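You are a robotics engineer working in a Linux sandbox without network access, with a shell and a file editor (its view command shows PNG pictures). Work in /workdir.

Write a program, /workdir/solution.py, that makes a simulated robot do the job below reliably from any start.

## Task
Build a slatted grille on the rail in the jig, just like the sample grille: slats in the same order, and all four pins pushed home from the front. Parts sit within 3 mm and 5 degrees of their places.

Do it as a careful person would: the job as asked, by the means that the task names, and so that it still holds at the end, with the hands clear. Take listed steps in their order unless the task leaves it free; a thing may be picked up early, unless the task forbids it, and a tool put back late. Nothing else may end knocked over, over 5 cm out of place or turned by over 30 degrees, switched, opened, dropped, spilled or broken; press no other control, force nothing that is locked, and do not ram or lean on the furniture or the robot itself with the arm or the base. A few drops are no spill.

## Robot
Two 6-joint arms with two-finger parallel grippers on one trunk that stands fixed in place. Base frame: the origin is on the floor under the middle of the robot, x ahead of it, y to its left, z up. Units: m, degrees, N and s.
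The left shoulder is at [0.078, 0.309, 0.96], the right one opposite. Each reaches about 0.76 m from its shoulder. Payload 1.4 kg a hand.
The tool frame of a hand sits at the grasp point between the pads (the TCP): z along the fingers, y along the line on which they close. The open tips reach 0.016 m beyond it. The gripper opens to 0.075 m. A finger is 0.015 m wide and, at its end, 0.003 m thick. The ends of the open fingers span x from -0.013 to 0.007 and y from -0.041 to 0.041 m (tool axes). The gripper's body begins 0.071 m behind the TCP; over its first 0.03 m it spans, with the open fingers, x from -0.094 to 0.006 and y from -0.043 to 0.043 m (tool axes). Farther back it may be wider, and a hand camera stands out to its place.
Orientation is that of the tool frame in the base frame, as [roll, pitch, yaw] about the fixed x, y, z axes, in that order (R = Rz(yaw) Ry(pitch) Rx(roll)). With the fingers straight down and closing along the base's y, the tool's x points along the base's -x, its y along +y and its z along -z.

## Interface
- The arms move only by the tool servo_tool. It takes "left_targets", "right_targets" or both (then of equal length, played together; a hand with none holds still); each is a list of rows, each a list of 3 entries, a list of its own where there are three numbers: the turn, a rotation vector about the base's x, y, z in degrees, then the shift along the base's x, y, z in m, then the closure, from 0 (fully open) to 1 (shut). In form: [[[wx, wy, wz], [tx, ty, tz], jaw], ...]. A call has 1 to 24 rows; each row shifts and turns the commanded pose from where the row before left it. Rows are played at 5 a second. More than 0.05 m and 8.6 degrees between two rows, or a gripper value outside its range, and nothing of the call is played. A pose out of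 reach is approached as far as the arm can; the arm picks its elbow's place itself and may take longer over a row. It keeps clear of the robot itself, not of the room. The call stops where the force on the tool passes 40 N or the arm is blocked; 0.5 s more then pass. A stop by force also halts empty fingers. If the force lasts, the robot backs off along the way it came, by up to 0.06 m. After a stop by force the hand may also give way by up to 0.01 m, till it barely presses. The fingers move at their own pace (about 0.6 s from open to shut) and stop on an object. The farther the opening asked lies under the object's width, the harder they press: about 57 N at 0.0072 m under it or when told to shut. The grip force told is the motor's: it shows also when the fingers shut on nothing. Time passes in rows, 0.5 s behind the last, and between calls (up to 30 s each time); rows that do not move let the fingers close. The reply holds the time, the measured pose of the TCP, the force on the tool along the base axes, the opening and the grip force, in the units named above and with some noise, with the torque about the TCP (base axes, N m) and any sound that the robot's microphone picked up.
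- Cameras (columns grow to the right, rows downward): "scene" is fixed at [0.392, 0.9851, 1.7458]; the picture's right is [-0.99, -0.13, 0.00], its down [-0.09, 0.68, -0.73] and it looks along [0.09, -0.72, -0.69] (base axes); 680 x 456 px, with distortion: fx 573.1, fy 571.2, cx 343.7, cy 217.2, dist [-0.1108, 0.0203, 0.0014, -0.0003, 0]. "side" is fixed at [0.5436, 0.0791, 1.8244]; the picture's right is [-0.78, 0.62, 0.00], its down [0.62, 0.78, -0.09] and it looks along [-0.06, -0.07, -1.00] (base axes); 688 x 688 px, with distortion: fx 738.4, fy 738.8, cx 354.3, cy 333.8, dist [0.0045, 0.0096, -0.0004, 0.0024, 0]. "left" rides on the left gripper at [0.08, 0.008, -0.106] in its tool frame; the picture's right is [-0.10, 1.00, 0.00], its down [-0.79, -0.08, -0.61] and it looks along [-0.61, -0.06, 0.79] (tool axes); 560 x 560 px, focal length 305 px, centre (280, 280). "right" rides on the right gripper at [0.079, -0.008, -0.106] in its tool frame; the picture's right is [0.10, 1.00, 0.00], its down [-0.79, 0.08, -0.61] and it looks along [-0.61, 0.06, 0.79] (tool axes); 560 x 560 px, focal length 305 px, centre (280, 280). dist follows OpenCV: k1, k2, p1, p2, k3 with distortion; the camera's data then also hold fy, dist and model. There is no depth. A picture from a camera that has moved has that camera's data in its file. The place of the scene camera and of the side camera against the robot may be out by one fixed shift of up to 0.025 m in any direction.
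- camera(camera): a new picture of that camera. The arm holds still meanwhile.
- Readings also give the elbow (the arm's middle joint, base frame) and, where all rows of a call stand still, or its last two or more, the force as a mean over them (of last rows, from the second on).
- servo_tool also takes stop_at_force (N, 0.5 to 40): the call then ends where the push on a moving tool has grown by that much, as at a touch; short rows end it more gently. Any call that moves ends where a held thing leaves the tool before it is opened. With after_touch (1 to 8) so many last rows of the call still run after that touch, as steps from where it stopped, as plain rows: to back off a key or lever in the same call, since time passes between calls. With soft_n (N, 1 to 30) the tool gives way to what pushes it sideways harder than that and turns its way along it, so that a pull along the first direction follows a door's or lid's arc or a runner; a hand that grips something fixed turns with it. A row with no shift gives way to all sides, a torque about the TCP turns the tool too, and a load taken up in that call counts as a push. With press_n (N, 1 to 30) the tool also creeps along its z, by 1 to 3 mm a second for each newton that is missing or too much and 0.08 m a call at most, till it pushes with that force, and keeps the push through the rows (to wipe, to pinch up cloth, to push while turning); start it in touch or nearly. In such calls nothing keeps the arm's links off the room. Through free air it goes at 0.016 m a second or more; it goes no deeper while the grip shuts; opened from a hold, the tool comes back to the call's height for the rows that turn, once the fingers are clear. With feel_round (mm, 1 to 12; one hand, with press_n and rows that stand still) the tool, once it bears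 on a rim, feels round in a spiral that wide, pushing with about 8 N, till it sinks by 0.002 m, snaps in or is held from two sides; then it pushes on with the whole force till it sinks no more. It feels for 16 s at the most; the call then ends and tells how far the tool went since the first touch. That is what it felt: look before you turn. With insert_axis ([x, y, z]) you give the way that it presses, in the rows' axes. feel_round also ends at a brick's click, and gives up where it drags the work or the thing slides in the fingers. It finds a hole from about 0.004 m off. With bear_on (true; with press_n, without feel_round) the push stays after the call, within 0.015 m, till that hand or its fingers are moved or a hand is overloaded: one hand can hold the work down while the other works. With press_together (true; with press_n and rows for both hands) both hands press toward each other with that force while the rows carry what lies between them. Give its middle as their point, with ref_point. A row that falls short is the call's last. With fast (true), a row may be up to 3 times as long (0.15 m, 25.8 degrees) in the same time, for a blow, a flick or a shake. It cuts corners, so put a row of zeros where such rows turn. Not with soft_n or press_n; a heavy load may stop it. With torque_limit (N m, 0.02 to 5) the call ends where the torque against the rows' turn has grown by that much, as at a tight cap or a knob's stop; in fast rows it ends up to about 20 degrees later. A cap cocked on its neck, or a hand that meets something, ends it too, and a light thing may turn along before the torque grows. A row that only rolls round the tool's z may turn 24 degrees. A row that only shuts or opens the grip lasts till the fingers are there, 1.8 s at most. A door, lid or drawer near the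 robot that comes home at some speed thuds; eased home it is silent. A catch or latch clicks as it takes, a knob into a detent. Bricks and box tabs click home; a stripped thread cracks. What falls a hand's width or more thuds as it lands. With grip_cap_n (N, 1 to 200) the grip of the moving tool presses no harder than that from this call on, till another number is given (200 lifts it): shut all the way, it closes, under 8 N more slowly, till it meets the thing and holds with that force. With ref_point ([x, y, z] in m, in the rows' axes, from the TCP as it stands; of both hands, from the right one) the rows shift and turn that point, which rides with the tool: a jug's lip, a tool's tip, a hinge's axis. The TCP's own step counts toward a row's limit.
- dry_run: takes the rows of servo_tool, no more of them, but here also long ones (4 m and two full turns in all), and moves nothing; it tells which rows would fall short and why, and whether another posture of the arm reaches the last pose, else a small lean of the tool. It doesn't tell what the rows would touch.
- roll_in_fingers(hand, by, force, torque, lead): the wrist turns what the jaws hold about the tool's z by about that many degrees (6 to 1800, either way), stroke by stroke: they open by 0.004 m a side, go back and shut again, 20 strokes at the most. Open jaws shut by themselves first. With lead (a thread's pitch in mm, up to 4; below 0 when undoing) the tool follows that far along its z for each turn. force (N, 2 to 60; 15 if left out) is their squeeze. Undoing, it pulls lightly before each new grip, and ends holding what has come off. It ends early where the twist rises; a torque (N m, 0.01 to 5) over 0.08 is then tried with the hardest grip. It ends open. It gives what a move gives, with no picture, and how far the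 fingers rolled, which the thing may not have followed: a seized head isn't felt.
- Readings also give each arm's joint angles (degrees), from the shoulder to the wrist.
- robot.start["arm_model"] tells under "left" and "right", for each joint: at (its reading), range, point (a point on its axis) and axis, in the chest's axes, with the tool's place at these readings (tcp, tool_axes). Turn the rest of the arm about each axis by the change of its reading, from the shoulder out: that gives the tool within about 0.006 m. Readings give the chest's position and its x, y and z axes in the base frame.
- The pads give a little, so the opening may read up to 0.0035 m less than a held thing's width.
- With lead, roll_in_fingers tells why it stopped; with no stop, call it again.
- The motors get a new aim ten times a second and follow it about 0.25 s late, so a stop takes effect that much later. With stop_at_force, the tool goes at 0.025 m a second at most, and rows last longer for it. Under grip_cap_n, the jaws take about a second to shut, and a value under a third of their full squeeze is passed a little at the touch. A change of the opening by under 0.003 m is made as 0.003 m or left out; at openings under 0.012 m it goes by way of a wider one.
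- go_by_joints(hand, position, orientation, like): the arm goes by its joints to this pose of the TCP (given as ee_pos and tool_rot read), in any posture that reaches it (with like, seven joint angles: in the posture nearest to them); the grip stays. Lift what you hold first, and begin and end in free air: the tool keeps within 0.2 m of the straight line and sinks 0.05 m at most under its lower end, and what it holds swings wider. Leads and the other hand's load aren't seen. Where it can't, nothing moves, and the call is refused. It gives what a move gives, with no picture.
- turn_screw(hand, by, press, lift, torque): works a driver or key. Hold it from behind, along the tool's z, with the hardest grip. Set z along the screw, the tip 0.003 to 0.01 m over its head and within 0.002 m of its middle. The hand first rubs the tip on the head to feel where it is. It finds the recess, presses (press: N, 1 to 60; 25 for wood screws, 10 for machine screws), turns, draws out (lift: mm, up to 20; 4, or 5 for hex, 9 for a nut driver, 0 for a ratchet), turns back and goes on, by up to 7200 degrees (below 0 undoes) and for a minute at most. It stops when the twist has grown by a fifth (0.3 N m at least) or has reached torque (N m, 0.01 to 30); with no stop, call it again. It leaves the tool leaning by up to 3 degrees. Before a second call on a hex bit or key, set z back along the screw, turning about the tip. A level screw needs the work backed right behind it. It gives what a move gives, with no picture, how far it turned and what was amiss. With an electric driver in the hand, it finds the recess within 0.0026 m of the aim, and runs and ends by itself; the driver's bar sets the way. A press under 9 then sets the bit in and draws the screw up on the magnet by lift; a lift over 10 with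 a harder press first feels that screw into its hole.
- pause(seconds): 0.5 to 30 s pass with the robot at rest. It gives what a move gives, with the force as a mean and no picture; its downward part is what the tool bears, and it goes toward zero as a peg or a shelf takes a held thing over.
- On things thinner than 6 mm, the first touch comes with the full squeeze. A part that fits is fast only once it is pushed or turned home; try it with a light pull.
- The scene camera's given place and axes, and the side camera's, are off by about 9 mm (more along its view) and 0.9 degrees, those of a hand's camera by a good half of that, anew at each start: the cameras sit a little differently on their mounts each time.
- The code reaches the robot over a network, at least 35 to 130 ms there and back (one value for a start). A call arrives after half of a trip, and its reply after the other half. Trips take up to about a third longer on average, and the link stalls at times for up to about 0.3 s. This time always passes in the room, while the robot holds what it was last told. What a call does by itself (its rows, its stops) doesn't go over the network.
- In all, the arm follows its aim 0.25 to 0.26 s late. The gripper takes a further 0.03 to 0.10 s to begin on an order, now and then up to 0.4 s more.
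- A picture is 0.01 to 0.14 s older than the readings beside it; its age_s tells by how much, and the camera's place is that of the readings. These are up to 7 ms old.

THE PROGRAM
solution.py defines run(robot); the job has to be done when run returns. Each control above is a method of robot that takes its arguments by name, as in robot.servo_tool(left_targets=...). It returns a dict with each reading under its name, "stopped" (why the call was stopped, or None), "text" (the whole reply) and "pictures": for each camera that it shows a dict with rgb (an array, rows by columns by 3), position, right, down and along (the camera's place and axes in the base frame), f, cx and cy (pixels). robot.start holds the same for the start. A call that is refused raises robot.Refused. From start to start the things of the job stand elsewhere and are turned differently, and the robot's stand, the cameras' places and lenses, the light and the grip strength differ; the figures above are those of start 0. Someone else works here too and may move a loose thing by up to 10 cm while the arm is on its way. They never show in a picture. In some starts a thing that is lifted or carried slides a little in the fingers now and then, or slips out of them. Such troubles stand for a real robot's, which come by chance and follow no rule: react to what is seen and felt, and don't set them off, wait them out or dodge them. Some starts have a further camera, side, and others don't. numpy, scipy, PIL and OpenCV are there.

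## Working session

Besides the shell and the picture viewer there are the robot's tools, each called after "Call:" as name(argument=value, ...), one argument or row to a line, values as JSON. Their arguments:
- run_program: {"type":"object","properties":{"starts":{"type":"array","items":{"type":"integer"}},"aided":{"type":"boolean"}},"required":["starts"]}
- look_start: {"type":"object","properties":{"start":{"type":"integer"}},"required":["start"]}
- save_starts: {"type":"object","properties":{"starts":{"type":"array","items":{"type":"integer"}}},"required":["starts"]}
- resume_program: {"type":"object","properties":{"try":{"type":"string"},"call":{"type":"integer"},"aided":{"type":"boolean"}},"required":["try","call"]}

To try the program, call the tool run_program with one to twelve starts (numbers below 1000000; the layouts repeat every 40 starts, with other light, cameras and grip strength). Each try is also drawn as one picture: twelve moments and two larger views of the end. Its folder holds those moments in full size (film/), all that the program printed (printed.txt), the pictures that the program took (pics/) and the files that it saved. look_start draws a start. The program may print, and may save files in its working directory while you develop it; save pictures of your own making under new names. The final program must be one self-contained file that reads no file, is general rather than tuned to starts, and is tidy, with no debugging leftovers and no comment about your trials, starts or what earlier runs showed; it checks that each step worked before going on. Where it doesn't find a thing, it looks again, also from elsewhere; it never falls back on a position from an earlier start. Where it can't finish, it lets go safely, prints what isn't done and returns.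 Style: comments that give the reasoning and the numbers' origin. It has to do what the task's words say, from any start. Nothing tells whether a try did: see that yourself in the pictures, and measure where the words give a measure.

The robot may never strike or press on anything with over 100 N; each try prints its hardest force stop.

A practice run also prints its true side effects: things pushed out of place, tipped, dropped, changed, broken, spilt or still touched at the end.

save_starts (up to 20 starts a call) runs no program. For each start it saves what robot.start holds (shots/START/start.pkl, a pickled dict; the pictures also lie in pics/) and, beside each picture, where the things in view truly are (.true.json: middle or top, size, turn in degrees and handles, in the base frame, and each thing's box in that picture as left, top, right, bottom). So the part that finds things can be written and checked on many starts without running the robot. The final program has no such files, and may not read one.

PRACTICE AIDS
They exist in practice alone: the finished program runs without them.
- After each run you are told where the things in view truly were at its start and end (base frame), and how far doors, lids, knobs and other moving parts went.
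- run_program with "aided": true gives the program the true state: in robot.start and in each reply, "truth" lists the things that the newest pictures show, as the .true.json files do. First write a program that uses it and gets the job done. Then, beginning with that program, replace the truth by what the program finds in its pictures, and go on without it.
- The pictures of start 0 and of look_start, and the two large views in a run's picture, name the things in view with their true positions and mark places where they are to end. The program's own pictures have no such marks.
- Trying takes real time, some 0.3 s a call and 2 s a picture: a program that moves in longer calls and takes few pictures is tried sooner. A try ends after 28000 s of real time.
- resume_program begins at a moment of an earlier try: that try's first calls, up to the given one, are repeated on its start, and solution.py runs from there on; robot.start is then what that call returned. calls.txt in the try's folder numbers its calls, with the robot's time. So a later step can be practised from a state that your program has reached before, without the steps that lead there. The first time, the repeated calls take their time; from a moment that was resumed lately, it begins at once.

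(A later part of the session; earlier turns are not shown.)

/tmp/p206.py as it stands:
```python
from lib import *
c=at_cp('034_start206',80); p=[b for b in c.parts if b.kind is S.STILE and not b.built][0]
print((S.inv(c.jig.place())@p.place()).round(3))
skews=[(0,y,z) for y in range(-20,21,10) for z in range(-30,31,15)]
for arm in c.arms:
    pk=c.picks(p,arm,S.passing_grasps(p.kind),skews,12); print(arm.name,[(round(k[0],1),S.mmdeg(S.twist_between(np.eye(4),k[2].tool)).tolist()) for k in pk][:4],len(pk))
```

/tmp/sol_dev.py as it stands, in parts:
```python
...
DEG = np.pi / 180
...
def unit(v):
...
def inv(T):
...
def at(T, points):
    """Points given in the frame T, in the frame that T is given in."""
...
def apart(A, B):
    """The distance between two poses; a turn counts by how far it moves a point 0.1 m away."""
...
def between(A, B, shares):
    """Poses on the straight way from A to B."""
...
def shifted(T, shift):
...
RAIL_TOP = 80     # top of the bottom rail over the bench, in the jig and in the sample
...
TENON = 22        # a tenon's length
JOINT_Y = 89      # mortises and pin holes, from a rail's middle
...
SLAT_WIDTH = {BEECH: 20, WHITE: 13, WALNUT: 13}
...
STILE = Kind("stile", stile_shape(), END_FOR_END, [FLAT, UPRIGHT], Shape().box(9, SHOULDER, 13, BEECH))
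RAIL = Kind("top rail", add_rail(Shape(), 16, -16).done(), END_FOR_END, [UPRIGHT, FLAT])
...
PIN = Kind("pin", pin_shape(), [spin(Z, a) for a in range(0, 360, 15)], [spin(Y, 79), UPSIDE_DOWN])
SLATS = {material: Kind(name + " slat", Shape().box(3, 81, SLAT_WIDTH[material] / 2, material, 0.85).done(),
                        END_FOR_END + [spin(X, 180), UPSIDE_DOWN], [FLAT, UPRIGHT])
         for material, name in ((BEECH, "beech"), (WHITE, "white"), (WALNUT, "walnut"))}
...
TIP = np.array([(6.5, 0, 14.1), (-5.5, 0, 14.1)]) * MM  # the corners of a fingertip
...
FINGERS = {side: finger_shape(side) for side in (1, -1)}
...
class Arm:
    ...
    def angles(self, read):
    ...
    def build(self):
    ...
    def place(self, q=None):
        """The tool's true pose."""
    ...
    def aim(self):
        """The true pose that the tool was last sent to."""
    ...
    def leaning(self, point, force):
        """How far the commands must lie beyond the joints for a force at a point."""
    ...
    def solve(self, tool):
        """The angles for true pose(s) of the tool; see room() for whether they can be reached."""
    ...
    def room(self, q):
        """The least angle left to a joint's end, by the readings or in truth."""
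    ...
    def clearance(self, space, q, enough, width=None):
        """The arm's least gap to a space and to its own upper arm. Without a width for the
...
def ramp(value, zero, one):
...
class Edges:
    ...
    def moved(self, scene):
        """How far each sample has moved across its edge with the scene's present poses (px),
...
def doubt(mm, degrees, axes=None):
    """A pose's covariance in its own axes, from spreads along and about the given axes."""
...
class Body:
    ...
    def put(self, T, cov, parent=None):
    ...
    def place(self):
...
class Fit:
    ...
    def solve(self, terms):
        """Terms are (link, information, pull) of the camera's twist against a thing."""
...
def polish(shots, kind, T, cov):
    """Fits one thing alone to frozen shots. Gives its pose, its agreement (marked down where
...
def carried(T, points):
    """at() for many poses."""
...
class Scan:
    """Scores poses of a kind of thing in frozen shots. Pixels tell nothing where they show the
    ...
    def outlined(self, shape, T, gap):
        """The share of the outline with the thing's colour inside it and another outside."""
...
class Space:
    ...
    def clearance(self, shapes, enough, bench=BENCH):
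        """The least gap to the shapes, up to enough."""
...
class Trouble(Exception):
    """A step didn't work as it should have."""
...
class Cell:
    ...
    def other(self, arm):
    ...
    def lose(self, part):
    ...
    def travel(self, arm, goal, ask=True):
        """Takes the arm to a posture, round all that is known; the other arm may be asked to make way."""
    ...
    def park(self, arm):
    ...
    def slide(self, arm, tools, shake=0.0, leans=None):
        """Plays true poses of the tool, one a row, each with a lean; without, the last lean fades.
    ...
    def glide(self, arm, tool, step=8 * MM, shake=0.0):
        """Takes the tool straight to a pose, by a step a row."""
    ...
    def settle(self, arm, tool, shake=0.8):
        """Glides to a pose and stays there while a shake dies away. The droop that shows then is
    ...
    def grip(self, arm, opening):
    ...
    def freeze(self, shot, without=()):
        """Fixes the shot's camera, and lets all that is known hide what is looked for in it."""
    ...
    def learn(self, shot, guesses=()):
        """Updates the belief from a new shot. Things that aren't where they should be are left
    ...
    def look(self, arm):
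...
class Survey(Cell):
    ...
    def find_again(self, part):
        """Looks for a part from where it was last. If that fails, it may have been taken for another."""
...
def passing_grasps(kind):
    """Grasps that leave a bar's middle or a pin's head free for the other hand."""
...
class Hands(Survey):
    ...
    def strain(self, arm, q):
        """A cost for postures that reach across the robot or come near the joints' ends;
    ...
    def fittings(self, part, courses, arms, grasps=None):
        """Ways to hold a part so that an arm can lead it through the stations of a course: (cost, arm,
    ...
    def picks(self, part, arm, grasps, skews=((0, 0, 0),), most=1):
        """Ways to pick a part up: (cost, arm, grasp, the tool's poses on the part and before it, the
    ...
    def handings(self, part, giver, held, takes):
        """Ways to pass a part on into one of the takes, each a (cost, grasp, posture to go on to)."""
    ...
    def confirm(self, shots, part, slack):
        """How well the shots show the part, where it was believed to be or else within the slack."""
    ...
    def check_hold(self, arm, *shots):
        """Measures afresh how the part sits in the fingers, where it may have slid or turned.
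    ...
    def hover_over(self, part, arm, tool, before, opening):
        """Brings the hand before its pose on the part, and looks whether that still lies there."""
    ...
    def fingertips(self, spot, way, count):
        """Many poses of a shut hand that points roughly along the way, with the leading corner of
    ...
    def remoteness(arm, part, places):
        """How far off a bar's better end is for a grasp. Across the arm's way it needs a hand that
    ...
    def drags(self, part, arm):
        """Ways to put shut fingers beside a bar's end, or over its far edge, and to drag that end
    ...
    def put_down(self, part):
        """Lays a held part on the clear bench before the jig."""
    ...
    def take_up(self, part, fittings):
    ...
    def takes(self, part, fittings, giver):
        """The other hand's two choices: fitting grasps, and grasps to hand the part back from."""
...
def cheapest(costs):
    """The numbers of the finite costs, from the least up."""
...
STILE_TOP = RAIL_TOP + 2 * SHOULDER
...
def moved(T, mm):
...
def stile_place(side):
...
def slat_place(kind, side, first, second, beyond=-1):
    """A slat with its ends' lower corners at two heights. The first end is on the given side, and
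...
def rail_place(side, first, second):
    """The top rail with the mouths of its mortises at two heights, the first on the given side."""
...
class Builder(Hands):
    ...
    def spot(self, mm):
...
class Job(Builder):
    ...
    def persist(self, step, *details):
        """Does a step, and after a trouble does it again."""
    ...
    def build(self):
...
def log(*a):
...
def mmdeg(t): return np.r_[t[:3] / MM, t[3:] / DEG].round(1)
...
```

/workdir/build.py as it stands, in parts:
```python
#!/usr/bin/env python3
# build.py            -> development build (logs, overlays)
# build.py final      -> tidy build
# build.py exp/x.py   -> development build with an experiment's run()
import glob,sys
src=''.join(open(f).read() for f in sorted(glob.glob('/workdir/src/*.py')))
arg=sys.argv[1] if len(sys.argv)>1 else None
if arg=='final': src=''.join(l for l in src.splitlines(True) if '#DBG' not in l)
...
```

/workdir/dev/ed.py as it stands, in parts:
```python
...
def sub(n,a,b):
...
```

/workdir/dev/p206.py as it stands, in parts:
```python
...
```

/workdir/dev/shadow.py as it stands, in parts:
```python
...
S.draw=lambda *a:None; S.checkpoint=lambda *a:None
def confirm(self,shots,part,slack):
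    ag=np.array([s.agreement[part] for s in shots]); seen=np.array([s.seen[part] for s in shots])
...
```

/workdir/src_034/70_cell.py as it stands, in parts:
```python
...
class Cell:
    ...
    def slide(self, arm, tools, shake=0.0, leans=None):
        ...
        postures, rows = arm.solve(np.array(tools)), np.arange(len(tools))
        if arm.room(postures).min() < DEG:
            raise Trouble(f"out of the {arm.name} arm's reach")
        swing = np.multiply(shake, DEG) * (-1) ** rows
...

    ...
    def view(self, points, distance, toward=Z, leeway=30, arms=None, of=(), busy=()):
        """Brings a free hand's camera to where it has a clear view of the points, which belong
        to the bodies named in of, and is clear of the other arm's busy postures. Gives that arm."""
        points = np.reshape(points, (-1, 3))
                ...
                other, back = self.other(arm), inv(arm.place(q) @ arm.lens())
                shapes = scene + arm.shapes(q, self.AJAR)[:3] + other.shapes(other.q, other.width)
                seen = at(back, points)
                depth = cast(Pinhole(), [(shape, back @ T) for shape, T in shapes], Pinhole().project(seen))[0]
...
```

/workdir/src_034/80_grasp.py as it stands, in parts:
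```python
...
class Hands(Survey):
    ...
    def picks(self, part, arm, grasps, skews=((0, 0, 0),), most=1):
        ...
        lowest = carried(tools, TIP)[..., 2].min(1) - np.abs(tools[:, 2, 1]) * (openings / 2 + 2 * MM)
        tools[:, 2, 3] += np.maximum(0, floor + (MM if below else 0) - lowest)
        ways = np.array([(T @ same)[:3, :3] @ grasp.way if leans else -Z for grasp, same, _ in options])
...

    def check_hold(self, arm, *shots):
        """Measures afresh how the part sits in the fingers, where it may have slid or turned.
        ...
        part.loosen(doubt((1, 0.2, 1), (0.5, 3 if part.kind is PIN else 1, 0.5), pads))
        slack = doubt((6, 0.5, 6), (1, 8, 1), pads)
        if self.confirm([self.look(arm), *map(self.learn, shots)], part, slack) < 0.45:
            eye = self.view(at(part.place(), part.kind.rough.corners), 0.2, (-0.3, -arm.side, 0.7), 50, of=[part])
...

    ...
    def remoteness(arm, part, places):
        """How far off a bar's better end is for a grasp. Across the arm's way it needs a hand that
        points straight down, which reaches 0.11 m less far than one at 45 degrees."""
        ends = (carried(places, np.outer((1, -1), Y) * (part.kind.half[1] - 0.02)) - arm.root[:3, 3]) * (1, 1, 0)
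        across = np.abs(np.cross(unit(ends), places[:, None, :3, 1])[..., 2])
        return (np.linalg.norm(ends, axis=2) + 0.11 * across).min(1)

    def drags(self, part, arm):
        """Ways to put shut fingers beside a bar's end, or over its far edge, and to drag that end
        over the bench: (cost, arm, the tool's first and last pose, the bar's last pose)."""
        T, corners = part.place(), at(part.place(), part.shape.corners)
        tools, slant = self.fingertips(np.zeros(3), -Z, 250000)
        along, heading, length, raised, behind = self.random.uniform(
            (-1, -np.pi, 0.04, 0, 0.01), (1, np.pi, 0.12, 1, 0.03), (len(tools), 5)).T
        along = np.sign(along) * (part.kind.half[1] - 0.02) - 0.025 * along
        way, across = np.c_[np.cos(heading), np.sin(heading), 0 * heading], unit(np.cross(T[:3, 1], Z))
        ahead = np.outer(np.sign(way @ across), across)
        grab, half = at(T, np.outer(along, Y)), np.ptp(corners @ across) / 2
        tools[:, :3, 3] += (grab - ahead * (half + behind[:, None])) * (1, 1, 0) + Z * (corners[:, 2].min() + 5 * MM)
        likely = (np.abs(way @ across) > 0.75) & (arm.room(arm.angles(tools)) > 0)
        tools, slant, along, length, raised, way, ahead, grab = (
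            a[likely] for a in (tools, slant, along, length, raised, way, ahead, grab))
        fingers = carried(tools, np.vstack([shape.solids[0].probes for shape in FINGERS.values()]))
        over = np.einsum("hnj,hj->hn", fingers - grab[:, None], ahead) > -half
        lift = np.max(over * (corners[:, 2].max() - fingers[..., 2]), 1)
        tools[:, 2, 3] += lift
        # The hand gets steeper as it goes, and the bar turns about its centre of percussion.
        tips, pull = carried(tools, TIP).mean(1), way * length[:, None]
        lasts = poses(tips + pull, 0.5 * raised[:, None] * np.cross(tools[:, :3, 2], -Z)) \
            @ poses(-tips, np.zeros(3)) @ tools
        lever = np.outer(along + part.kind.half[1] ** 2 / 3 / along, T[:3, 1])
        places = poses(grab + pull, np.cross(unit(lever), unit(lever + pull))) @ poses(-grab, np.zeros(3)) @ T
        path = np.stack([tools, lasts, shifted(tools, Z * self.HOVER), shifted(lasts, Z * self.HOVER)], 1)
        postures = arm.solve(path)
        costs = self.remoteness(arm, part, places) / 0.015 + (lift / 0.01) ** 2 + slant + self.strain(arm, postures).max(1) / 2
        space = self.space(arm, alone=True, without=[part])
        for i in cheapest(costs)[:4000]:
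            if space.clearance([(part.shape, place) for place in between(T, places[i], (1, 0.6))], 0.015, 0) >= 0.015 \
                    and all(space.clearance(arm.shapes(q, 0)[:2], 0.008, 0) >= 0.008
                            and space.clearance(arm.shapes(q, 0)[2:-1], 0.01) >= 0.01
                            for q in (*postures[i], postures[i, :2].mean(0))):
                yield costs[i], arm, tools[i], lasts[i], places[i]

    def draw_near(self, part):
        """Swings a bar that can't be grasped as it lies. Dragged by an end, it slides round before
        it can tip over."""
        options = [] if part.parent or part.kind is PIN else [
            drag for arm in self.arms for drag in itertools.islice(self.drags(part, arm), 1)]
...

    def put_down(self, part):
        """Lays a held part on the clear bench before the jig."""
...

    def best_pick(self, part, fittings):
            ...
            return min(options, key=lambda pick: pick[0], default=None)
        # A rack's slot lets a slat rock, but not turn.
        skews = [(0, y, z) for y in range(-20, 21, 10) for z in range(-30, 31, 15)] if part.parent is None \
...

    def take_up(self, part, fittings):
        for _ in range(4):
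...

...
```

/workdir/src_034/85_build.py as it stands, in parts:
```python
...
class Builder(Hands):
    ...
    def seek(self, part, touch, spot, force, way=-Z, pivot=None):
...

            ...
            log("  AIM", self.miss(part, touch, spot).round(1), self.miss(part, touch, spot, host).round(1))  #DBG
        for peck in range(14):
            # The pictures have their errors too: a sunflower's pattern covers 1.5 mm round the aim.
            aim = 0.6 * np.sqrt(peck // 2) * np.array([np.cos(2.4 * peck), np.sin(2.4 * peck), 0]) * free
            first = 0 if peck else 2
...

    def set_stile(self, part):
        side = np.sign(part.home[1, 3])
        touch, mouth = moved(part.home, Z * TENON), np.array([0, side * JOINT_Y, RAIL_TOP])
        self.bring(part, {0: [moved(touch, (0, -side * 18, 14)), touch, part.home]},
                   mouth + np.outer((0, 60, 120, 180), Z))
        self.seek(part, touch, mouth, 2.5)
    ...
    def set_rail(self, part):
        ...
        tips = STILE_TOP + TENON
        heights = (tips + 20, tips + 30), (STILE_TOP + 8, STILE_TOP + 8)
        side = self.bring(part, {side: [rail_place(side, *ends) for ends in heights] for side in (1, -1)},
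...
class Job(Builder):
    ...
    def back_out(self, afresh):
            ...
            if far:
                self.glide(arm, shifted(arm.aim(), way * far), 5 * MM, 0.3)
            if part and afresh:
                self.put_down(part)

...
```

```bash
cd /workdir && sed -n '/def missing/,$p' src/75_survey.py; sed -n '/def ground/,$p' src/55_find.py; sed -n '/^class Route/,$p' src/60_space.py | head -42
```

```text
    def missing(self, kind):
        return [body for body in self.fixtures + self.parts if body.kind is kind and not body.known]

    def find_parts(self):
        """Takes stock, from scratch, of the parts that are neither built in nor held."""
        for part in self.parts:
            part.known = part.built or any(arm.held is part for arm in self.arms)
        for rack in self.racks:
            rack.shape = RACK.shape
        kinds = list(dict.fromkeys(part.kind for part in self.parts))
        for fixture in self.racks + [self.block]:
            grid = np.array(list(itertools.product((-0.85, -0.3, 0.3, 0.85), (-1.3, 0, 1.3), [1.7])))
            shots = [self.look(self.view(at(fixture.place(), grid * fixture.kind.half), 0.24, way, 15, of=[fixture]))
                     for way in ((-0.7, 0.35, 1), (-0.5, -0.35, 1))]
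            if fixture in self.racks:
                fixture.shape = BARE_RACK
            self.spot_seated(shots, kinds, [fixture])
        self.search(kinds, self.jig.place()[:2, 3] - (0.12, 0))

    def find_again(self, part):
        """Looks for a part from where it was last. If that fails, it may have been taken for another."""
        near = np.clip(part.place()[:2, 3], self.patch[0] + 0.1, self.patch[1] - 0.1)
        self.search([part.kind], near, 0.4 if part.kind is STILE else 0.3)  # a stile may still stand up
        if self.missing(part.kind):
            self.find_parts()

    def search(self, kinds, near, distance=0.3):
        """Goes over the bench square by square, from near a point outward, till no part of these
        kinds is missing. Two views of a square tell a thing's height, and so a slat from a stile.
        Two more also show what leans on something."""
        low, high = self.patch
        middles = [low + (high - low) * (x, y) for x in (0.25, 0.72) for y in (0.2, 0.5, 0.8)]
        others = [(middle, []) for middle in sorted(middles, key=lambda middle: norm(middle - near))]
        ways = (-0.6, 0.4, 1), (-0.3, -0.4, 1), (0.1, 0.2, 1), (-0.9, -0.1, 1)
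        for middle, shots in [(near, [])] * 2 + others * 2:
            if any(map(self.missing, kinds)):
                shots += [self.look(self.view(square(middle, 0.12), distance, way, 18, of=self.bodies()))
                          for way in ways[len(shots):][:2]]
                self.spot_seated(shots, kinds, self.fixtures)
                self.spot_loose(shots, kinds, np.clip([middle - 0.25, middle + 0.25], low - 0.05, high + 0.05))

    def seats(self, kind):
        """Where a fixture holds this kind of part: the fixture, the pose and its play."""
        if kind is PIN:
            return [(self.block, pose(np.array([0, y, 21]) * MM), doubt((0.5, 0.5, 1), (2, 2, 0))) for y in SOCKETS]
        if kind in SLATS.values():
            height = kind.rests[1][2, 3] + 8 * MM
            return [(rack, pose((x * MM, 0, height)), doubt((0.7, 8, 0.3), (0.2, 4, 0.4)))
                    for rack in self.racks for x in SLOTS]
        return []

    def spot_seated(self, shots, kinds, fixtures):
        scan = Scan([self.freeze(shot) for shot in shots])
        options = []
        for kind in filter(self.missing, kinds):
            for fixture, seat, play in self.seats(kind):
                slides = np.outer(np.linspace(-3, 3, 17) * np.sqrt(play[1, 1]), Y)
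                T = fixture.place() @ seat @ poses(slides, np.zeros(3))
                rough = scan.outlined(kind.shape, T, 3 * MM) - np.abs(slides[:, 1])
                if fixture in fixtures and rough.max() > 0.2 and self.vacant(kind, T[8], fixture):
                    options += [(kind, T[i], play, fixture) for i in {8, rough.argmax()}]
        self.accept(scan, options, 0.5)

    def spot_loose(self, shots, kinds, area):
        scan = Scan([self.freeze(shot) for shot in shots])
        options = []
        for kind in filter(self.missing, kinds):
            # The outline doesn't tell where a stile's groove or the rail's mortises are.
            rolls = [UPRIGHT] + [UPSIDE_DOWN, FLAT, inv(FLAT)] * (kind in (STILE, RAIL))
            for rough, T in scan.on_bench(kind, area, 4):
                options += [(kind, T @ roll, doubt((4, 4, 0.4), (0.4, 0.4, 3), level(T @ roll)), None)
                            for roll in rolls[:2] if rough > 0.35]
            for rough, T in scan.aslant(kind, area, 3) if len(shots) > 2 and kind is not PIN else ():
                options += [(kind, T @ roll, doubt((2, 6, 2), (1.5, 10, 1.5)), None) for roll in rolls if rough > 0.35]
        self.accept(scan, options, 0.7)

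    def vacant(self, kind, T, parent):
        others = [body for body in self.bodies() if body is not parent]
        gap = Space([(body.shape, body.place()) for body in others]).clearance([(kind.shape, T)], 0, bench=0)
        return gap > -1.5 * MM and not any(
            solid.distance(np.zeros((1, 3)), inv(body.place()) @ T) < MM
            for body in others for solid in body.shape.solids)

    def accept(self, scan, options, enough):
        """Takes the options that fit best, as long as their places are vacant."""
        fitted = []
        for kind, T, play, parent in options:
            T, agreement, weakest = polish(scan.shots, kind, T, play)
            material = kind.shape.solids[0].material
            score = agreement if parent is self.block else (agreement + weakest) / 2
            shade = scan.shade(kind, T)
            score -= 0.3 * ramp(shade, *{BEECH: (-0.3, -0.8), WHITE: (-0.6, -1.0), WALNUT: (-0.6, 0)}[material])
            fitted.append((score, kind, T, play, parent))
            if score > enough - .15: log("  opt", kind.name, np.round([score, agreement, weakest, shade], 2), T[:3, 3].round(3))  #DBG
        for score, kind, T, play, parent in sorted(fitted, key=lambda entry: -entry[0]):
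            if score > enough and self.missing(kind) and self.vacant(kind, T, parent):
                log("part", kind.name, round(score, 2), T[:3, 3].round(3))  #DBG
                self.missing(kind)[0].put(T, play, parent)
    def ground(self, spots):
        """Lifts spots of the bench onto the known things there, as seen from far above."""
        shot, height = self.shots[0], 1000
        back = inv(pose(Z * height) @ UPSIDE_DOWN)
        scene = [(shape, back @ shot.place() @ T) for shape, T in shot.scenery[len(shot.robot):]]
        depth = cast(Pinhole(), scene, Pinhole().project(at(back, spots)))[0]
        return np.c_[spots[:, :2], np.maximum(spots[:, 2], height - depth)]

    def on_bench(self, kind, area, most):
        """The likeliest poses of a thing that lies level in an area ((x, y) low and high), best first."""
        shape = kind.rough
        size = np.sort(np.ptp(shape.corners, axis=0))
        step = np.clip(size[1] / 3, 4 * MM, 12 * MM)
        turn = min(2.5 * step / size[2], 0.5)
        spots = np.mgrid[area[0][0]:area[1][0]:step, area[0][1]:area[1][1]:step].reshape(2, -1).T
        spots = poses(self.ground(np.c_[spots, np.full(len(spots), BENCH)]), np.zeros(3))
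        found = []
        for rest in kind.rests:
            first = shape.solids[0]
            middle = at(rest, first.corners.mean(0))[None] * Z
            suit = [np.prod(self.colours(n, spots, middle, first.material), 0) for n in range(len(self.shots))]
            likely = spots[np.argsort(-np.sum(suit, 0)[:, 0])[:min(np.sum(np.max(suit, 0) > 0.3), 2000)]]
            T = (likely[:, None] @ poses(np.zeros(3), np.outer(np.arange(0, 2 * np.pi, turn), Z)) @ rest)
            T = T.reshape(-1, 4, 4)
            T = T[np.argsort(-np.hstack([self.filled(shape, batch) for batch in np.array_split(T, 8)]))[:12000]]
            score = np.hstack([self.outlined(shape, batch, step) for batch in np.array_split(T, 8)])
            for _ in range(most):
                if score.max(initial=0) > 0.2:
                    best = T[score.argmax()]
                    score[np.linalg.norm(T[:, :3, 3] - best[:3, 3], axis=1) < size[2] / 5] = 0
                    found.append(self.climb(shape, best, step, turn))
        return sorted(found, key=lambda entry: -entry[0])[:most]

    def aslant(self, kind, area, most):
        """Like on_bench(), for a bar that leans on something. It is laid through pairs of the
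        points of space that have its colour from all sides."""
        shape, step, random = kind.rough, 6 * MM, np.random.default_rng(0)
        (x0, y0), (x1, y1) = area
        points = np.mgrid[x0:x1:step, y0:y1:step, BENCH + step:BENCH + 0.32:step].reshape(3, -1).T
        suits, valid = np.swapaxes([self.colours(n, UPRIGHT[None], points, shape.solids[0].material)
                                    for n in range(len(self.shots))], 0, 1)[:, :, 0]
        evidence = np.sum(valid * np.log(0.1 + 1.9 * suits), 0)
        points = points[np.argsort(-evidence)[:min(np.sum(evidence > 0.9), 2000)]]
        if len(points) < 10:
            return []
        a, b = random.choice(points, (2, 30000)) + random.uniform(-step / 2, step / 2, (2, 30000, 3))
        along = unit(b - a)
        across = unit(np.cross(along, random.normal(size=a.shape)))
        T = poses(a + along * random.uniform(0, kind.half[1], (len(a), 1)), np.zeros(3))
        T[:, :3, :3] = np.stack([across, along, np.cross(across, along)], -1)
        T = T[np.argsort(-self.filled(shape, T))[:8000]]
        score, found = np.hstack([self.outlined(shape, batch, step) for batch in np.array_split(T, 8)]), []
        while len(found) < most and score.max() > 0.2:
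            best = T[score.argmax()]
            score[np.linalg.norm(T[:, :3, 3] - best[:3, 3], axis=1) < 0.02] = 0
            for scale in np.geomspace(1, 0.15, 10):
                moves = scale * random.normal(size=(2, 300, 3)) * np.linspace(0, 1, 300)[:, None]
                value, best = self.best(shape, best @ poses(moves[0] * (4, 12, 4) * MM, moves[1] * (3, 25, 3) * DEG), step)
            found.append((value, best))
        return found

    def by_screws(self, kind, most):
        """Like on_bench(), for a fixture: it is turned about each blue spot that may be its screw."""
        shot, eye = self.shots[0], self.shots[0].place()[:3, 3]
        blue = np.log(shot.rgb[..., 2] + 4) - np.log(shot.rgb[..., 0] + 4)
        spot = (cv2.GaussianBlur(blue, (0, 0), 1.5) - cv2.GaussianBlur(blue, (0, 0), 4)) \
            * cv2.GaussianBlur(shot.suits[PINE], (0, 0), 5) * (0.3 + shot.suits[BLUE])
        v, u = np.nonzero((spot == cv2.dilate(spot, np.ones((9, 9)))) & (spot > 0.01))
        rays = shot.rays(np.c_[u, v][np.argsort(-spot[v, u])[:16]]) @ shot.place()[:3, :3].T
        turns, found = np.outer(np.arange(0, 360, 2) * DEG, Z), []
        for ray in rays[rays[:, 2] < -0.1]:
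            T = np.vstack([poses(eye + ray * (BENCH + screw[2] - eye[2]) / ray[2], turns) @ pose(-screw)
                           for screw in kind.shape.screws if screw[0] < 0])
            score = self.outlined(kind.rough, T, 8 * MM)
            found.append((score.max(), T[score.argmax()]))
        return sorted(found, key=lambda entry: -entry[0])[:most]

    def best(self, shape, tries, gap):
        score = (self.outlined(shape, tries, gap) + self.outlined(shape, tries, gap / 2.5)) / 2
        return score.max(), tries[score.argmax()]

    def climb(self, shape, T, step, turn):
        moves = np.array(list(itertools.product((0, -1, 1), repeat=3)))
        for scale in (0.5, 0.5, 0.5, 0.25, 0.25, 0.12):
            tries = poses(T[:3, 3] + moves * (1, 1, 0) * step * scale, moves * Z * turn * scale)
            score, T = self.best(shape, tries @ pose(rotation=T[:3, :3]), step)
        return score, T


def colour_at(shot, points):
    """The median log colour over the last axis of the points, of those that aren't hidden;
    NaN where all are."""
    seen = at(inv(shot.place()), points).reshape(-1, 3)
    pixels = shot.project(seen)
    clear = shot.holds(pixels) & (cast(shot, shot.scenery, pixels)[0] > seen[:, 2] - 4 * MM)
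    u, v = np.clip(np.rint(pixels), 0, shot.size - 1).astype(int).T
    colours = np.ma.array(np.log(shot.rgb[v, u] + 4), mask=np.repeat(~clear, 3)).reshape(np.shape(points))
    return np.ma.median(colours, -2).filled(np.nan)


def read_slats(shot, T):
    """The sample's slats from the bottom up, and the least contrast that this order rests on
    (0 or less: no order fits). Against the stiles beside them, white slats are bluer and walnut
    ones darker; the order is the one that puts those slats where that is most so."""
    heights = np.arange(2 * SHOULDER - 1) + RAIL_TOP + 0.5
    slats, stiles = (colour_at(shot, at(T, [[np.array([x, y, z]) * MM for y in across] for z in heights]))
                     for x, across in ((-3, range(-55, 56, 10)), (-9, (-91, -83, 83, 91))))
    change = slats - stiles
    if np.isnan(change).any():
        return None, 0
    signs = {WHITE: change[:, 2] - change[:, 0], WALNUT: -change[:, 1], BEECH: 0 * heights}
    totals = {material: np.r_[0, np.cumsum(sign)] for material, sign in signs.items()}

    def bands(order):
        tops = np.cumsum([SLAT_WIDTH[material] for material in order])
        return zip(order, np.r_[0, tops], tops)

    orders = ([WHITE if i in white else WALNUT if i in dark else BEECH for i in range(11)]
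              for white in itertools.combinations(range(11), SLAT_COUNT[WHITE])
              for dark in itertools.combinations(set(range(11)) - set(white), SLAT_COUNT[WALNUT]))
    order = max(orders, key=lambda order: sum(totals[m][b] - totals[m][a] for m, a, b in bands(order)))
    contrasts = []
    for material in (WHITE, WALNUT):
        means = np.array([signs[material][a + 3:b - 3].mean() for _, a, b in bands(order)])
        contrasts.append(means[np.equal(order, material)].min() - means[np.not_equal(order, material)].max())
    return order, min(contrasts)
class Route:
    """A path for one arm in joint space: straight if that is free, else by two random trees
    that grow toward each other (RRT-Connect), shortened afterwards."""

    MARGIN = 16 * MM  # the moving arm strays from its path by up to a centimetre

    def __init__(self, arm, space, start, goal, front, random):
        self.arm, self.space, self.front, self.random = arm, space, front, random
        self.ends = [(q, self.gap(q)) for q in (start, goal)]
        self.growth = 0.08

    def gap(self, q):
        """What the hand holds also stays behind the bench's front, so that it can't fall to the floor."""
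        arm = self.arm
        inside = (arm.place(q) @ arm.held.state)[0, 3] - self.front if arm.held else np.inf
        return arm.clearance(self.space, q, min(inside, 60 * MM))

    def spare(self, q):
        """Ends may lie closer to things than the margin; it grows with the way from them."""
        return self.gap(q) - min(self.MARGIN, *(gap - 2 * MM + self.growth * stride(q, end) for end, gap in self.ends))

    def advance(self, a, b):
        """The share of the straight way from a to b that is free."""
        done = share = 0.0
        while done < 1:
            spare = self.spare(a + share * (b - a))
            if spare < 0:
                break
            done, share = share, min(1.0, share + (spare + 8 * MM) / (stride(a, b) + 1e-9))
        return done

    def find(self):
        """The shorter of two paths, or None. Trees that don't meet soon seldom do, so they
        are begun afresh, with less margin near the ends."""
        (start, _), (goal, _) = self.ends
        if self.advance(start, goal) == 1:
            return [start, goal]
        paths = itertools.islice(filter(None, (self.grow(start, goal) for _ in range(20))), 2)
        return min(map(self.shorten, paths), key=lambda path: stride(np.diff(path, axis=0), 0).sum(), default=None)

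    def grow(self, start, goal):
        trees = [[[start]], [[goal]]]  # each a list of paths from its root
```

```bash
cd /workdir && cat src/00_head.py && grep -n "def shifted" -A4 src/10_geom.py && grep -n "def between" -A8 src/10_geom.py && cat > /tmp/e.py <<'EOF'
from ed import *
# --- confirm: a wider search whenever one picture disagrees
cut('80','    def confirm(self','    def check_hold(','''    def confirm(self, shots, part, slack, gain=0.15):
        """How well the shots show the part: where it was believed to be, or else within the slack if
        it fits better there by the gain. A fit alone may stick with one edge on the part's next one."""
        def agreement(unseen):
            seen = np.array([shot.seen[part] for shot in shots])
            return seen @ [shot.agreement[part] for shot in shots] / (seen.sum() + unseen)

        if agreement(0.5) < 0.75 or any(shot.seen[part] > 3 and shot.agreement[part] < 0.92 - gain for shot in shots):
            was, scan = part.place(), Scan([self.freeze(shot, without=[part]) for shot in shots])
            twists = self.random.multivariate_normal(np.zeros(6), slack, 3000) * np.repeat([0.5, 1, 1], 1000)[:, None]
            tries = was @ poses(twists[:, :3], twists[:, 3:])
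            starts = [was, *tries[np.argsort(-scan.outlined(part.shape, tries, 3 * MM))[:5]]]
            fits = [polish(shots, part.kind, T, slack / 4) for T in starts]
            # Far off, a fit may do well only because much of the part would be hidden there.
            best, T = max(((score - 3 * norm((T - was)[:3, 3]), T) for T, score, _ in fits), key=lambda fit: fit[0])
            if best > max(0.55, agreement(1.5) + gain) or agreement(0.5) < 0.75: log("  confirm", part.kind.name, round(agreement(1.5), 2), round(best, 2), mmdeg(twist_between(was, T)))  #DBG
            if best > max(0.55, agreement(0.5) + gain):
                part.put(T, slack / 25, part.parent)
                for shot in shots[::-1]:
                    self.learn(shot)
        return agreement(0.5)

''')
EOF
PYTHONPATH=dev:/tmp:. python3 /tmp/e.py; cat dev/ed.py
```

```text
"""Builds the slatted grille on the rail in the jig."""
import copy
import functools
import itertools
import math

import cv2
import numpy as np
from scipy.spatial import ConvexHull
from scipy.spatial.transform import Rotation

MM = 0.001
DEG = np.pi / 180
X, Y, Z = np.eye(3)
BENCH = 0.74  # height of the bench top; the arms' calibration takes up a centimetre or two
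94:def shifted(T, shift):
95-    return pose(shift) @ T
96-
97-
98-def turned(T, vector, about=None):
80:def between(A, B, shares):
81-    """Poses on the straight way from A to B."""
82-    steps = np.outer(shares, twist_between(A, B))
83-    return A @ poses(steps[:, :3], steps[:, 3:])
84-
85-
86-def adjoint(T):
87-    """Takes a twist in the axes of T to the frame that T is given in."""
88-    A = np.zeros((6, 6))
import glob
def path(n): return glob.glob(f'/workdir/src/{n}*.py')[0] if n[0].isdigit() else '/workdir/'+n
def sub(n,a,b):
    p=path(n); s=open(p).read(); assert s.count(a)>=1,('missing',n,a[:70]); open(p,'w').write(s.replace(a,b))
def cut(n,a,z,b):
    "replaces from a up to (not including) z; z=None: to the end"
    p=path(n); s=open(p).read(); i=s.index(a); j=len(s) if z is None else s.index(z,i+1); open(p,'w').write(s[:i]+b+s[j:])
```

```bash
cd /workdir && cat > /tmp/e.py <<'EOF'
from ed import *
sub('80','''            if best > max(0.55, agreement(0.5) + gain):
                part.put(T, slack / 25, part.parent)
                for shot in shots[::-1]:''','''            if best > max(0.55, agreement(1.5) + gain):
                part.put(T, slack / 25, part.parent)
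                for shot in shots:''')
sub('80','''        slack = doubt((6, 0.5, 6), (1, 8, 1), pads)
        if self.confirm([self.look(arm), *map(self.learn, shots)], part, slack) < 0.45:''','''        slack, gain = doubt((6, 0.5, 6), (1, 8, 1), pads), 0.1 if part.kind is PIN or not shots else 0.035
        if self.confirm([self.look(arm), *map(self.learn, shots)], part, slack, gain) < 0.45:''')
# --- views are judged with the working hand at its work
sub('70','''        to the bodies named in of, and is clear of the other arm's busy postures. Gives that arm."""''',
'''        to the bodies named in of. It keeps clear of the other arm's busy postures, and sees past the
        middle one of them. Gives the camera's arm."""''')
sub('70','''                shapes = scene + arm.shapes(q, self.AJAR)[:3] + other.shapes(other.q, other.width)
''','''                working = busy[(len(busy) - 1) // 2] if len(busy) else other.q
                shapes = scene + arm.shapes(q, self.AJAR)[:3] + other.shapes(working, other.width)
''')
sub('85','heights = (tips + 20, tips + 30), (STILE_TOP + 8, STILE_TOP + 8)','heights = (tips + 20, tips + 30), (tips, tips + 5), (STILE_TOP + 8, STILE_TOP + 8)')
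# --- a joint at its end only bends a straight way
sub('70','''        if arm.room(postures).min() < DEG:
''','''        if arm.room(postures).min() < -self.ROOM:  # by less, a joint at its end only bends the way a little
''')
sub('85','''            if far:
                self.glide(arm, shifted(arm.aim(), way * far), 5 * MM, 0.3)
''','''            if far:
                with contextlib.suppress(Trouble):  # then the next route has to find the way out
                    self.glide(arm, shifted(arm.aim(), way * far), 5 * MM, 0.3)
''')
sub('00','import copy\n','import contextlib\nimport copy\n')
# --- drags by the top
cut('80','    def drags(self','    def put_down(','''    def drags(self, part, arm):
        """Ways to drag a bar over the bench with shut fingers, which go beside an end, over its far edge,
        or else press on its top: (cost, arm, the tool's first and last pose, the bar's last pose, press)."""
        T, corners = part.place(), at(part.place(), part.shape.corners)
        tools, slant = self.fingertips(np.zeros(3), -Z, 300000)
        along, heading, length, raised, behind = self.random.uniform(
            (-1, -np.pi, 0.04, 0, 0.005), (1, np.pi, 0.12, 1, 0.03), (len(tools), 5)).T
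        way, across = np.c_[np.cos(heading), np.sin(heading), 0 * heading], unit(np.cross(T[:3, 1], Z))
        atop, ahead, half = behind < 0.01, np.outer(np.sign(way @ across), across), np.ptp(corners @ across) / 2
        along = np.where(atop, 0.06 * along, np.sign(along) * (part.kind.half[1] - 0.02) - 0.025 * along)
        grab = at(T, np.outer(along, Y))
        tools[:, :3, 3] += (grab - ahead * (~atop * (half + behind))[:, None]) * (1, 1, 0) + Z * (corners[:, 2].min() + 5 * MM)
        likely = (atop | (np.abs(way @ across) > 0.75)) & (arm.room(arm.angles(tools)) > 0)
        tools, slant, along, length, raised, way, ahead, grab, atop = (
            a[likely] for a in (tools, slant, along, length, raised, way, ahead, grab, atop))
        fingers = carried(tools, np.vstack([shape.solids[0].probes for shape in FINGERS.values()])) - grab[:, None]
        over = np.einsum("hnj,hj->hn", fingers, ahead) > -half
        lift = np.max(over * (np.abs(T[2, :3:2]) @ part.kind.half[::2] - fingers[..., 2]), 1)
        tools[:, 2, 3] += lift
        # The hand gets steeper as it goes, and the bar turns about its centre of percussion.
        tips, pull = carried(tools, TIP).mean(1), way * length[:, None]
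        lasts = poses(tips + pull, 0.5 * raised[:, None] * np.cross(tools[:, :3, 2], -Z)) \\
            @ poses(-tips, np.zeros(3)) @ tools
        lever = np.outer(along + part.kind.half[1] ** 2 / 3 / along, T[:3, 1])
        places = poses(grab + pull, np.cross(unit(lever), unit(lever + pull)) * Z) @ poses(-grab, np.zeros(3)) @ T
        path = np.stack([tools, lasts, shifted(tools, Z * self.HOVER), shifted(lasts, Z * self.HOVER)], 1)
        postures = arm.solve(path)
        costs = self.remoteness(arm, part, places) / 0.015 + np.where(atop, 6, (lift / 0.01) ** 2) + slant \\
            + self.strain(arm, postures).max(1) / 2
        space = self.space(arm, alone=True, without=[part])
        for i in cheapest(costs)[:12000]:
            if space.clearance([(part.shape, place) for place in between(T, places[i], (1, 0.6))], 0.015, 0) >= 0.015 \\
                    and all(space.clearance(arm.shapes(q, 0)[:2], 0.006, 0) >= 0.006
                            and space.clearance(arm.shapes(q, 0)[2:-1], 0.01) >= 0.01
                            for q in (*postures[i], postures[i, :2].mean(0))):
                yield costs[i], arm, tools[i], lasts[i], places[i], 2.5 * atop[i]

    def draw_near(self, part):
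        """Swings a bar that can't be grasped as it lies. Dragged by an end, it slides round before
        it can tip over."""
        options = [] if part.parent or part.kind is PIN else [
            drag for arm in self.arms for drag in itertools.islice(self.drags(part, arm), 1)]
        if not options:
            raise Trouble(f"no way to pick up the {part.kind.name}")
        cost, arm, first, last, place, press = min(options, key=lambda option: option[0])
        log("DRAG", arm.name, press, first[:3, 2].round(2), first[:3, 3].round(3), last[:3, 3].round(3), place[:3, 3].round(3), place[:2, 1].round(2))  #DBG
        before, first, last, place = inv(part.place()) @ np.array([shifted(first, Z * self.HOVER), first, last, place])
        self.hover_over(part, arm, first, before, 0)
        first, last, place = part.place() @ np.array([first, last, place])
        self.settle(arm, shifted(first, 3 * MM * Z))
        self.glide(arm, shifted(first, -3 * MM * Z), 2 * MM)
        rows = np.arange(-3, apart(first, last) / (4 * MM))
        self.slide(arm, shifted(between(first, last, ramp(rows, 0, rows[-1])), -3 * MM * Z), 0,
                   np.outer(ramp(rows, -4, 0), arm.leaning(first[:3, 3], -press * Z)))
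        self.glide(arm, shifted(between(last, first, [0.06])[0], Z * self.HOVER))
        part.put(place, doubt(0, 0)).known = False
        self.find_again(part)
        if not part.known:
            self.lose(part)

''')
sub('80','''        return (np.linalg.norm(ends, axis=2) + 0.11 * across).min(1)''','''        return np.maximum((np.linalg.norm(ends, axis=2) + 0.11 * across).min(1), 0.4)''')
sub('80','''        points straight down, which reaches 0.11 m less far than one at 45 degrees."""''','''        points straight down, which reaches 0.11 m less far than one at 45 degrees. 0.4 m is near enough."""''')
EOF
PYTHONPATH=dev:/tmp:. python3 /tmp/e.py; cat >> dev/p206.py <<'EOF'
import time,itertools
for gap,rest in ((16,S.UPRIGHT),(0,S.UPRIGHT),(0,S.FLAT)):
    h=(13,9)[rest is S.FLAT]; w=(9,13)[rest is S.FLAT]
    p.put(c.jig.place()@S.moved(rest,(-40-gap-w,-10,h)),S.doubt(0,0))
    for arm in c.arms:
        t=time.time()
        for d in itertools.islice(c.drags(p,arm),1): print(gap,arm.name,round(d[0],1),d[2][:3,2].round(2),(d[2][:3,3]-p.place()[:3,3]).round(3),(d[3]-d[2])[:3,3].round(3),d[4][:2,1].round(2),d[5],end=' ')
        print(round(time.time()-t,1))
EOF
./py dev/p206.py | tail -6
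```

```text
16 left 33.0 [ 0.05  0.1  -0.99] [-0.001  0.044  0.028] [-0.115 -0.016  0.   ] [-0.72  0.7 ] 2.5 1.3
16 right 34.0 [ 0.37  0.16 -0.91] [-0.005 -0.04   0.027] [-0.118 -0.003  0.001] [0.67 0.74] 2.5 0.7
0 left 33.5 [ 0.41 -0.11 -0.9 ] [-0.006  0.037  0.026] [-0.1    0.052  0.001] [-0.51  0.86] 2.5 0.9
0 right 36.3 [ 0.27  0.57 -0.78] [-0.004 -0.038  0.028] [-0.102 -0.023  0.001] [0.56 0.83] 2.5 0.7
0 left 33.5 [ 0.58 -0.2  -0.79] [-0.008  0.039  0.023] [-0.113  0.036  0.   ] [-0.59  0.81] 2.5 1.0
0 right 36.3 [ 0.68  0.02 -0.73] [-0.008 -0.029  0.022] [-0.096 -0.051  0.002] [0.5  0.87] 2.5 0.8
```

```bash
cd /workdir && cat > /tmp/e.py <<'EOF'
from ed import *
cut('80','''        # A rack's slot lets a slat rock, but not turn.''','    def take_up(','''        picks = self.passing_picks(part)
        return next((pick for choice in (0, 1) for pick in picks if any(
            self.handings(part, pick[1], pick[2].tool, self.takes(part, fittings, pick[1])[choice][:12]))), None)

    def passing_picks(self, part):
        """A bar's picks by an end, the best first. A slot or a groove lets it rock, but not turn."""
        skews = [(0, y, z) for y in range(-20, 21, 10) for z in range(-30, 31, 15)] if part.parent is None \\
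            else [(0, y, 0) for y in range(-14, 15, 7)]
        return sorted((pick for arm in self.arms if not arm.held
                       for pick in self.picks(part, arm, passing_grasps(part.kind), skews, 12)), key=lambda pick: pick[0])

''')
sub('80','''        tools[:, 2, 3] += np.maximum(0, floor + (MM if below else 0) - lowest)''',
'''        tools[:, 2, 3] += np.maximum(0, floor + (MM if below else 3 * MM if part.parent else 0) - lowest)''')
sub('85','''    def set_stile(self, part):
''','''    def unstack(self, side):
        """A stile that has come out again can't go back past the slats. So those are drawn out of
        the other groove, toward the open side, and laid on the bench."""
        slats = [part for part in self.parts if part.kind in SLATS.values() and part.home is not None]
        for slat in sorted(slats, key=lambda slat: -slat.home[2, 3]):
            slat.built = False
            if not slat.known:
                self.find_again(slat)
            if slat.known and slat.place()[2, 3] > self.spot(RAIL_TOP * Z)[2] and slat.parent not in self.arms:
                for _, arm, _, tools, opening in self.passing_picks(slat)[:1]:
                    log("UNSTACK", slat.kind.name, arm.name)  #DBG
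                    self.pick(slat, arm, tools, opening)
                    self.glide(arm, moved(arm.aim(), side * 14 * Y), 4 * MM)
                    self.put_down(slat)
                    self.find_again(slat)

    def set_stile(self, part):
''')
sub('85','''        touch, mouth = moved(part.home, Z * TENON), np.array([0, side * JOINT_Y, RAIL_TOP])
''','''        touch, mouth = moved(part.home, Z * TENON), np.array([0, side * JOINT_Y, RAIL_TOP])
        self.unstack(side)
''')
sub('85','for peck in range(14):','for peck in range(10):')
sub('85','''a sunflower's pattern covers 1.5 mm round the aim.
            aim = 0.6 * np.sqrt''','''a sunflower's pattern covers 1.5 mm round the aim.
            aim = 0.75 * np.sqrt''')
EOF
PYTHONPATH=dev:/tmp:. python3 /tmp/e.py
cat > exp/sab.py <<'EOF'

# ---- sabotage: drops stiles and the rail on their way, and pulls a stile out once slats are in
class Sab(Job):
    left = 0
    def play(self, arm, postures):
        import sys
        if arm.held and arm.held.kind in (STILE, RAIL) and not self.other(arm).held and self.left and sys._getframe(1).f_code.co_name == 'travel' and self.dice.random() < 0.6:
            n = self.dice.integers(1, len(postures) + 1); self.left -= 1
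            Job.play(self, arm, postures[:n]); log('SABOTAGE drop', arm.held.kind.name, (at(inv(self.jig.place()), arm.held.place()[:3, 3]) / MM).round())
            arm.opening = 60 * MM; Job.play(self, arm, [postures[n - 1]] * 4); arm.opening = 0
            Job.play(self, arm, [postures[n - 1]]); log('  still held'); postures = postures[n - 1:]
        return Job.play(self, arm, postures)
    def pull(self):
        side = self.dice.choice([1, -1]); part = [p for p in self.parts if p.kind is STILE and p.home[1, 3] * side > 0][0]
        _, arm, grasp, st, _ = self.fittings(part, {0: [part.home, moved(part.home, Z * 30)]}, self.arms)[0]
        tool = self.jig.place() @ st[0] @ grasp.tool; arm.opening = 42 * MM
        self.park(self.other(arm)); self.travel(arm, arm.solve(moved(tool, -40 * X))); self.look(arm); self.settle(arm, tool); self.grip(arm, 0)
        self.glide(arm, moved(tool, 28 * Z), 2 * MM, 0.4); self.glide(arm, moved(tool, 75 * Z), 4 * MM, 0.3); self.glide(arm, moved(tool, (-45, 0, 75))); self.glide(arm, moved(tool, (-45, 0, 10)))
        self.grip(arm, 70 * MM); self.glide(arm, moved(tool, (-90, 0, 110))); self.grip(arm, 0); log('SABOTAGE pull', side, arm.width)
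        self.park(arm); part.agreement = 0
    def assemble(self, order):
        self.dice = np.random.default_rng(int(abs(self.robot.start['left_ee_pos'][0] * 1e4 + self.robot.start['pictures']['left']['rgb'].sum())))
        stacks = RAIL_TOP + np.cumsum([0] + [SLAT_WIDTH[material] for material in order])
        steps = [(STILE, stile_place(side), self.set_stile) for side in (1, -1)]
        steps += [(SLATS[material], slat_place(SLATS[material], 1, stack, stack), self.set_slat) for material, stack in zip(order, stacks)][:3]
        steps += [(RAIL, rail_place(1, STILE_TOP, STILE_TOP), self.set_rail)]
        when = self.dice.choice([3, 3, 4])
        for done in range(len(steps)):
            self.left = 2 * (steps[done][0] in (STILE, RAIL))
            if done == when:
                try: self.pull()
                except Trouble as t: log('pull failed', t)
            try: self.persist(self.advance, steps[:done + 1])
            except Trouble as t: print('FAILED at', done, t); return
        print('all recovered')
def main(robot): Sab(robot).build()
run = main
EOF
./build.py exp/sab.py && OMP_NUM_THREADS=1 timeout 400 ./py dev/dry.py 12 2>&1 | tail -5 | cut -c1-600
```

```text
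12 [0.495 0.07 ] ok 18 88 s 1442 pass 13 drag 0 []
```

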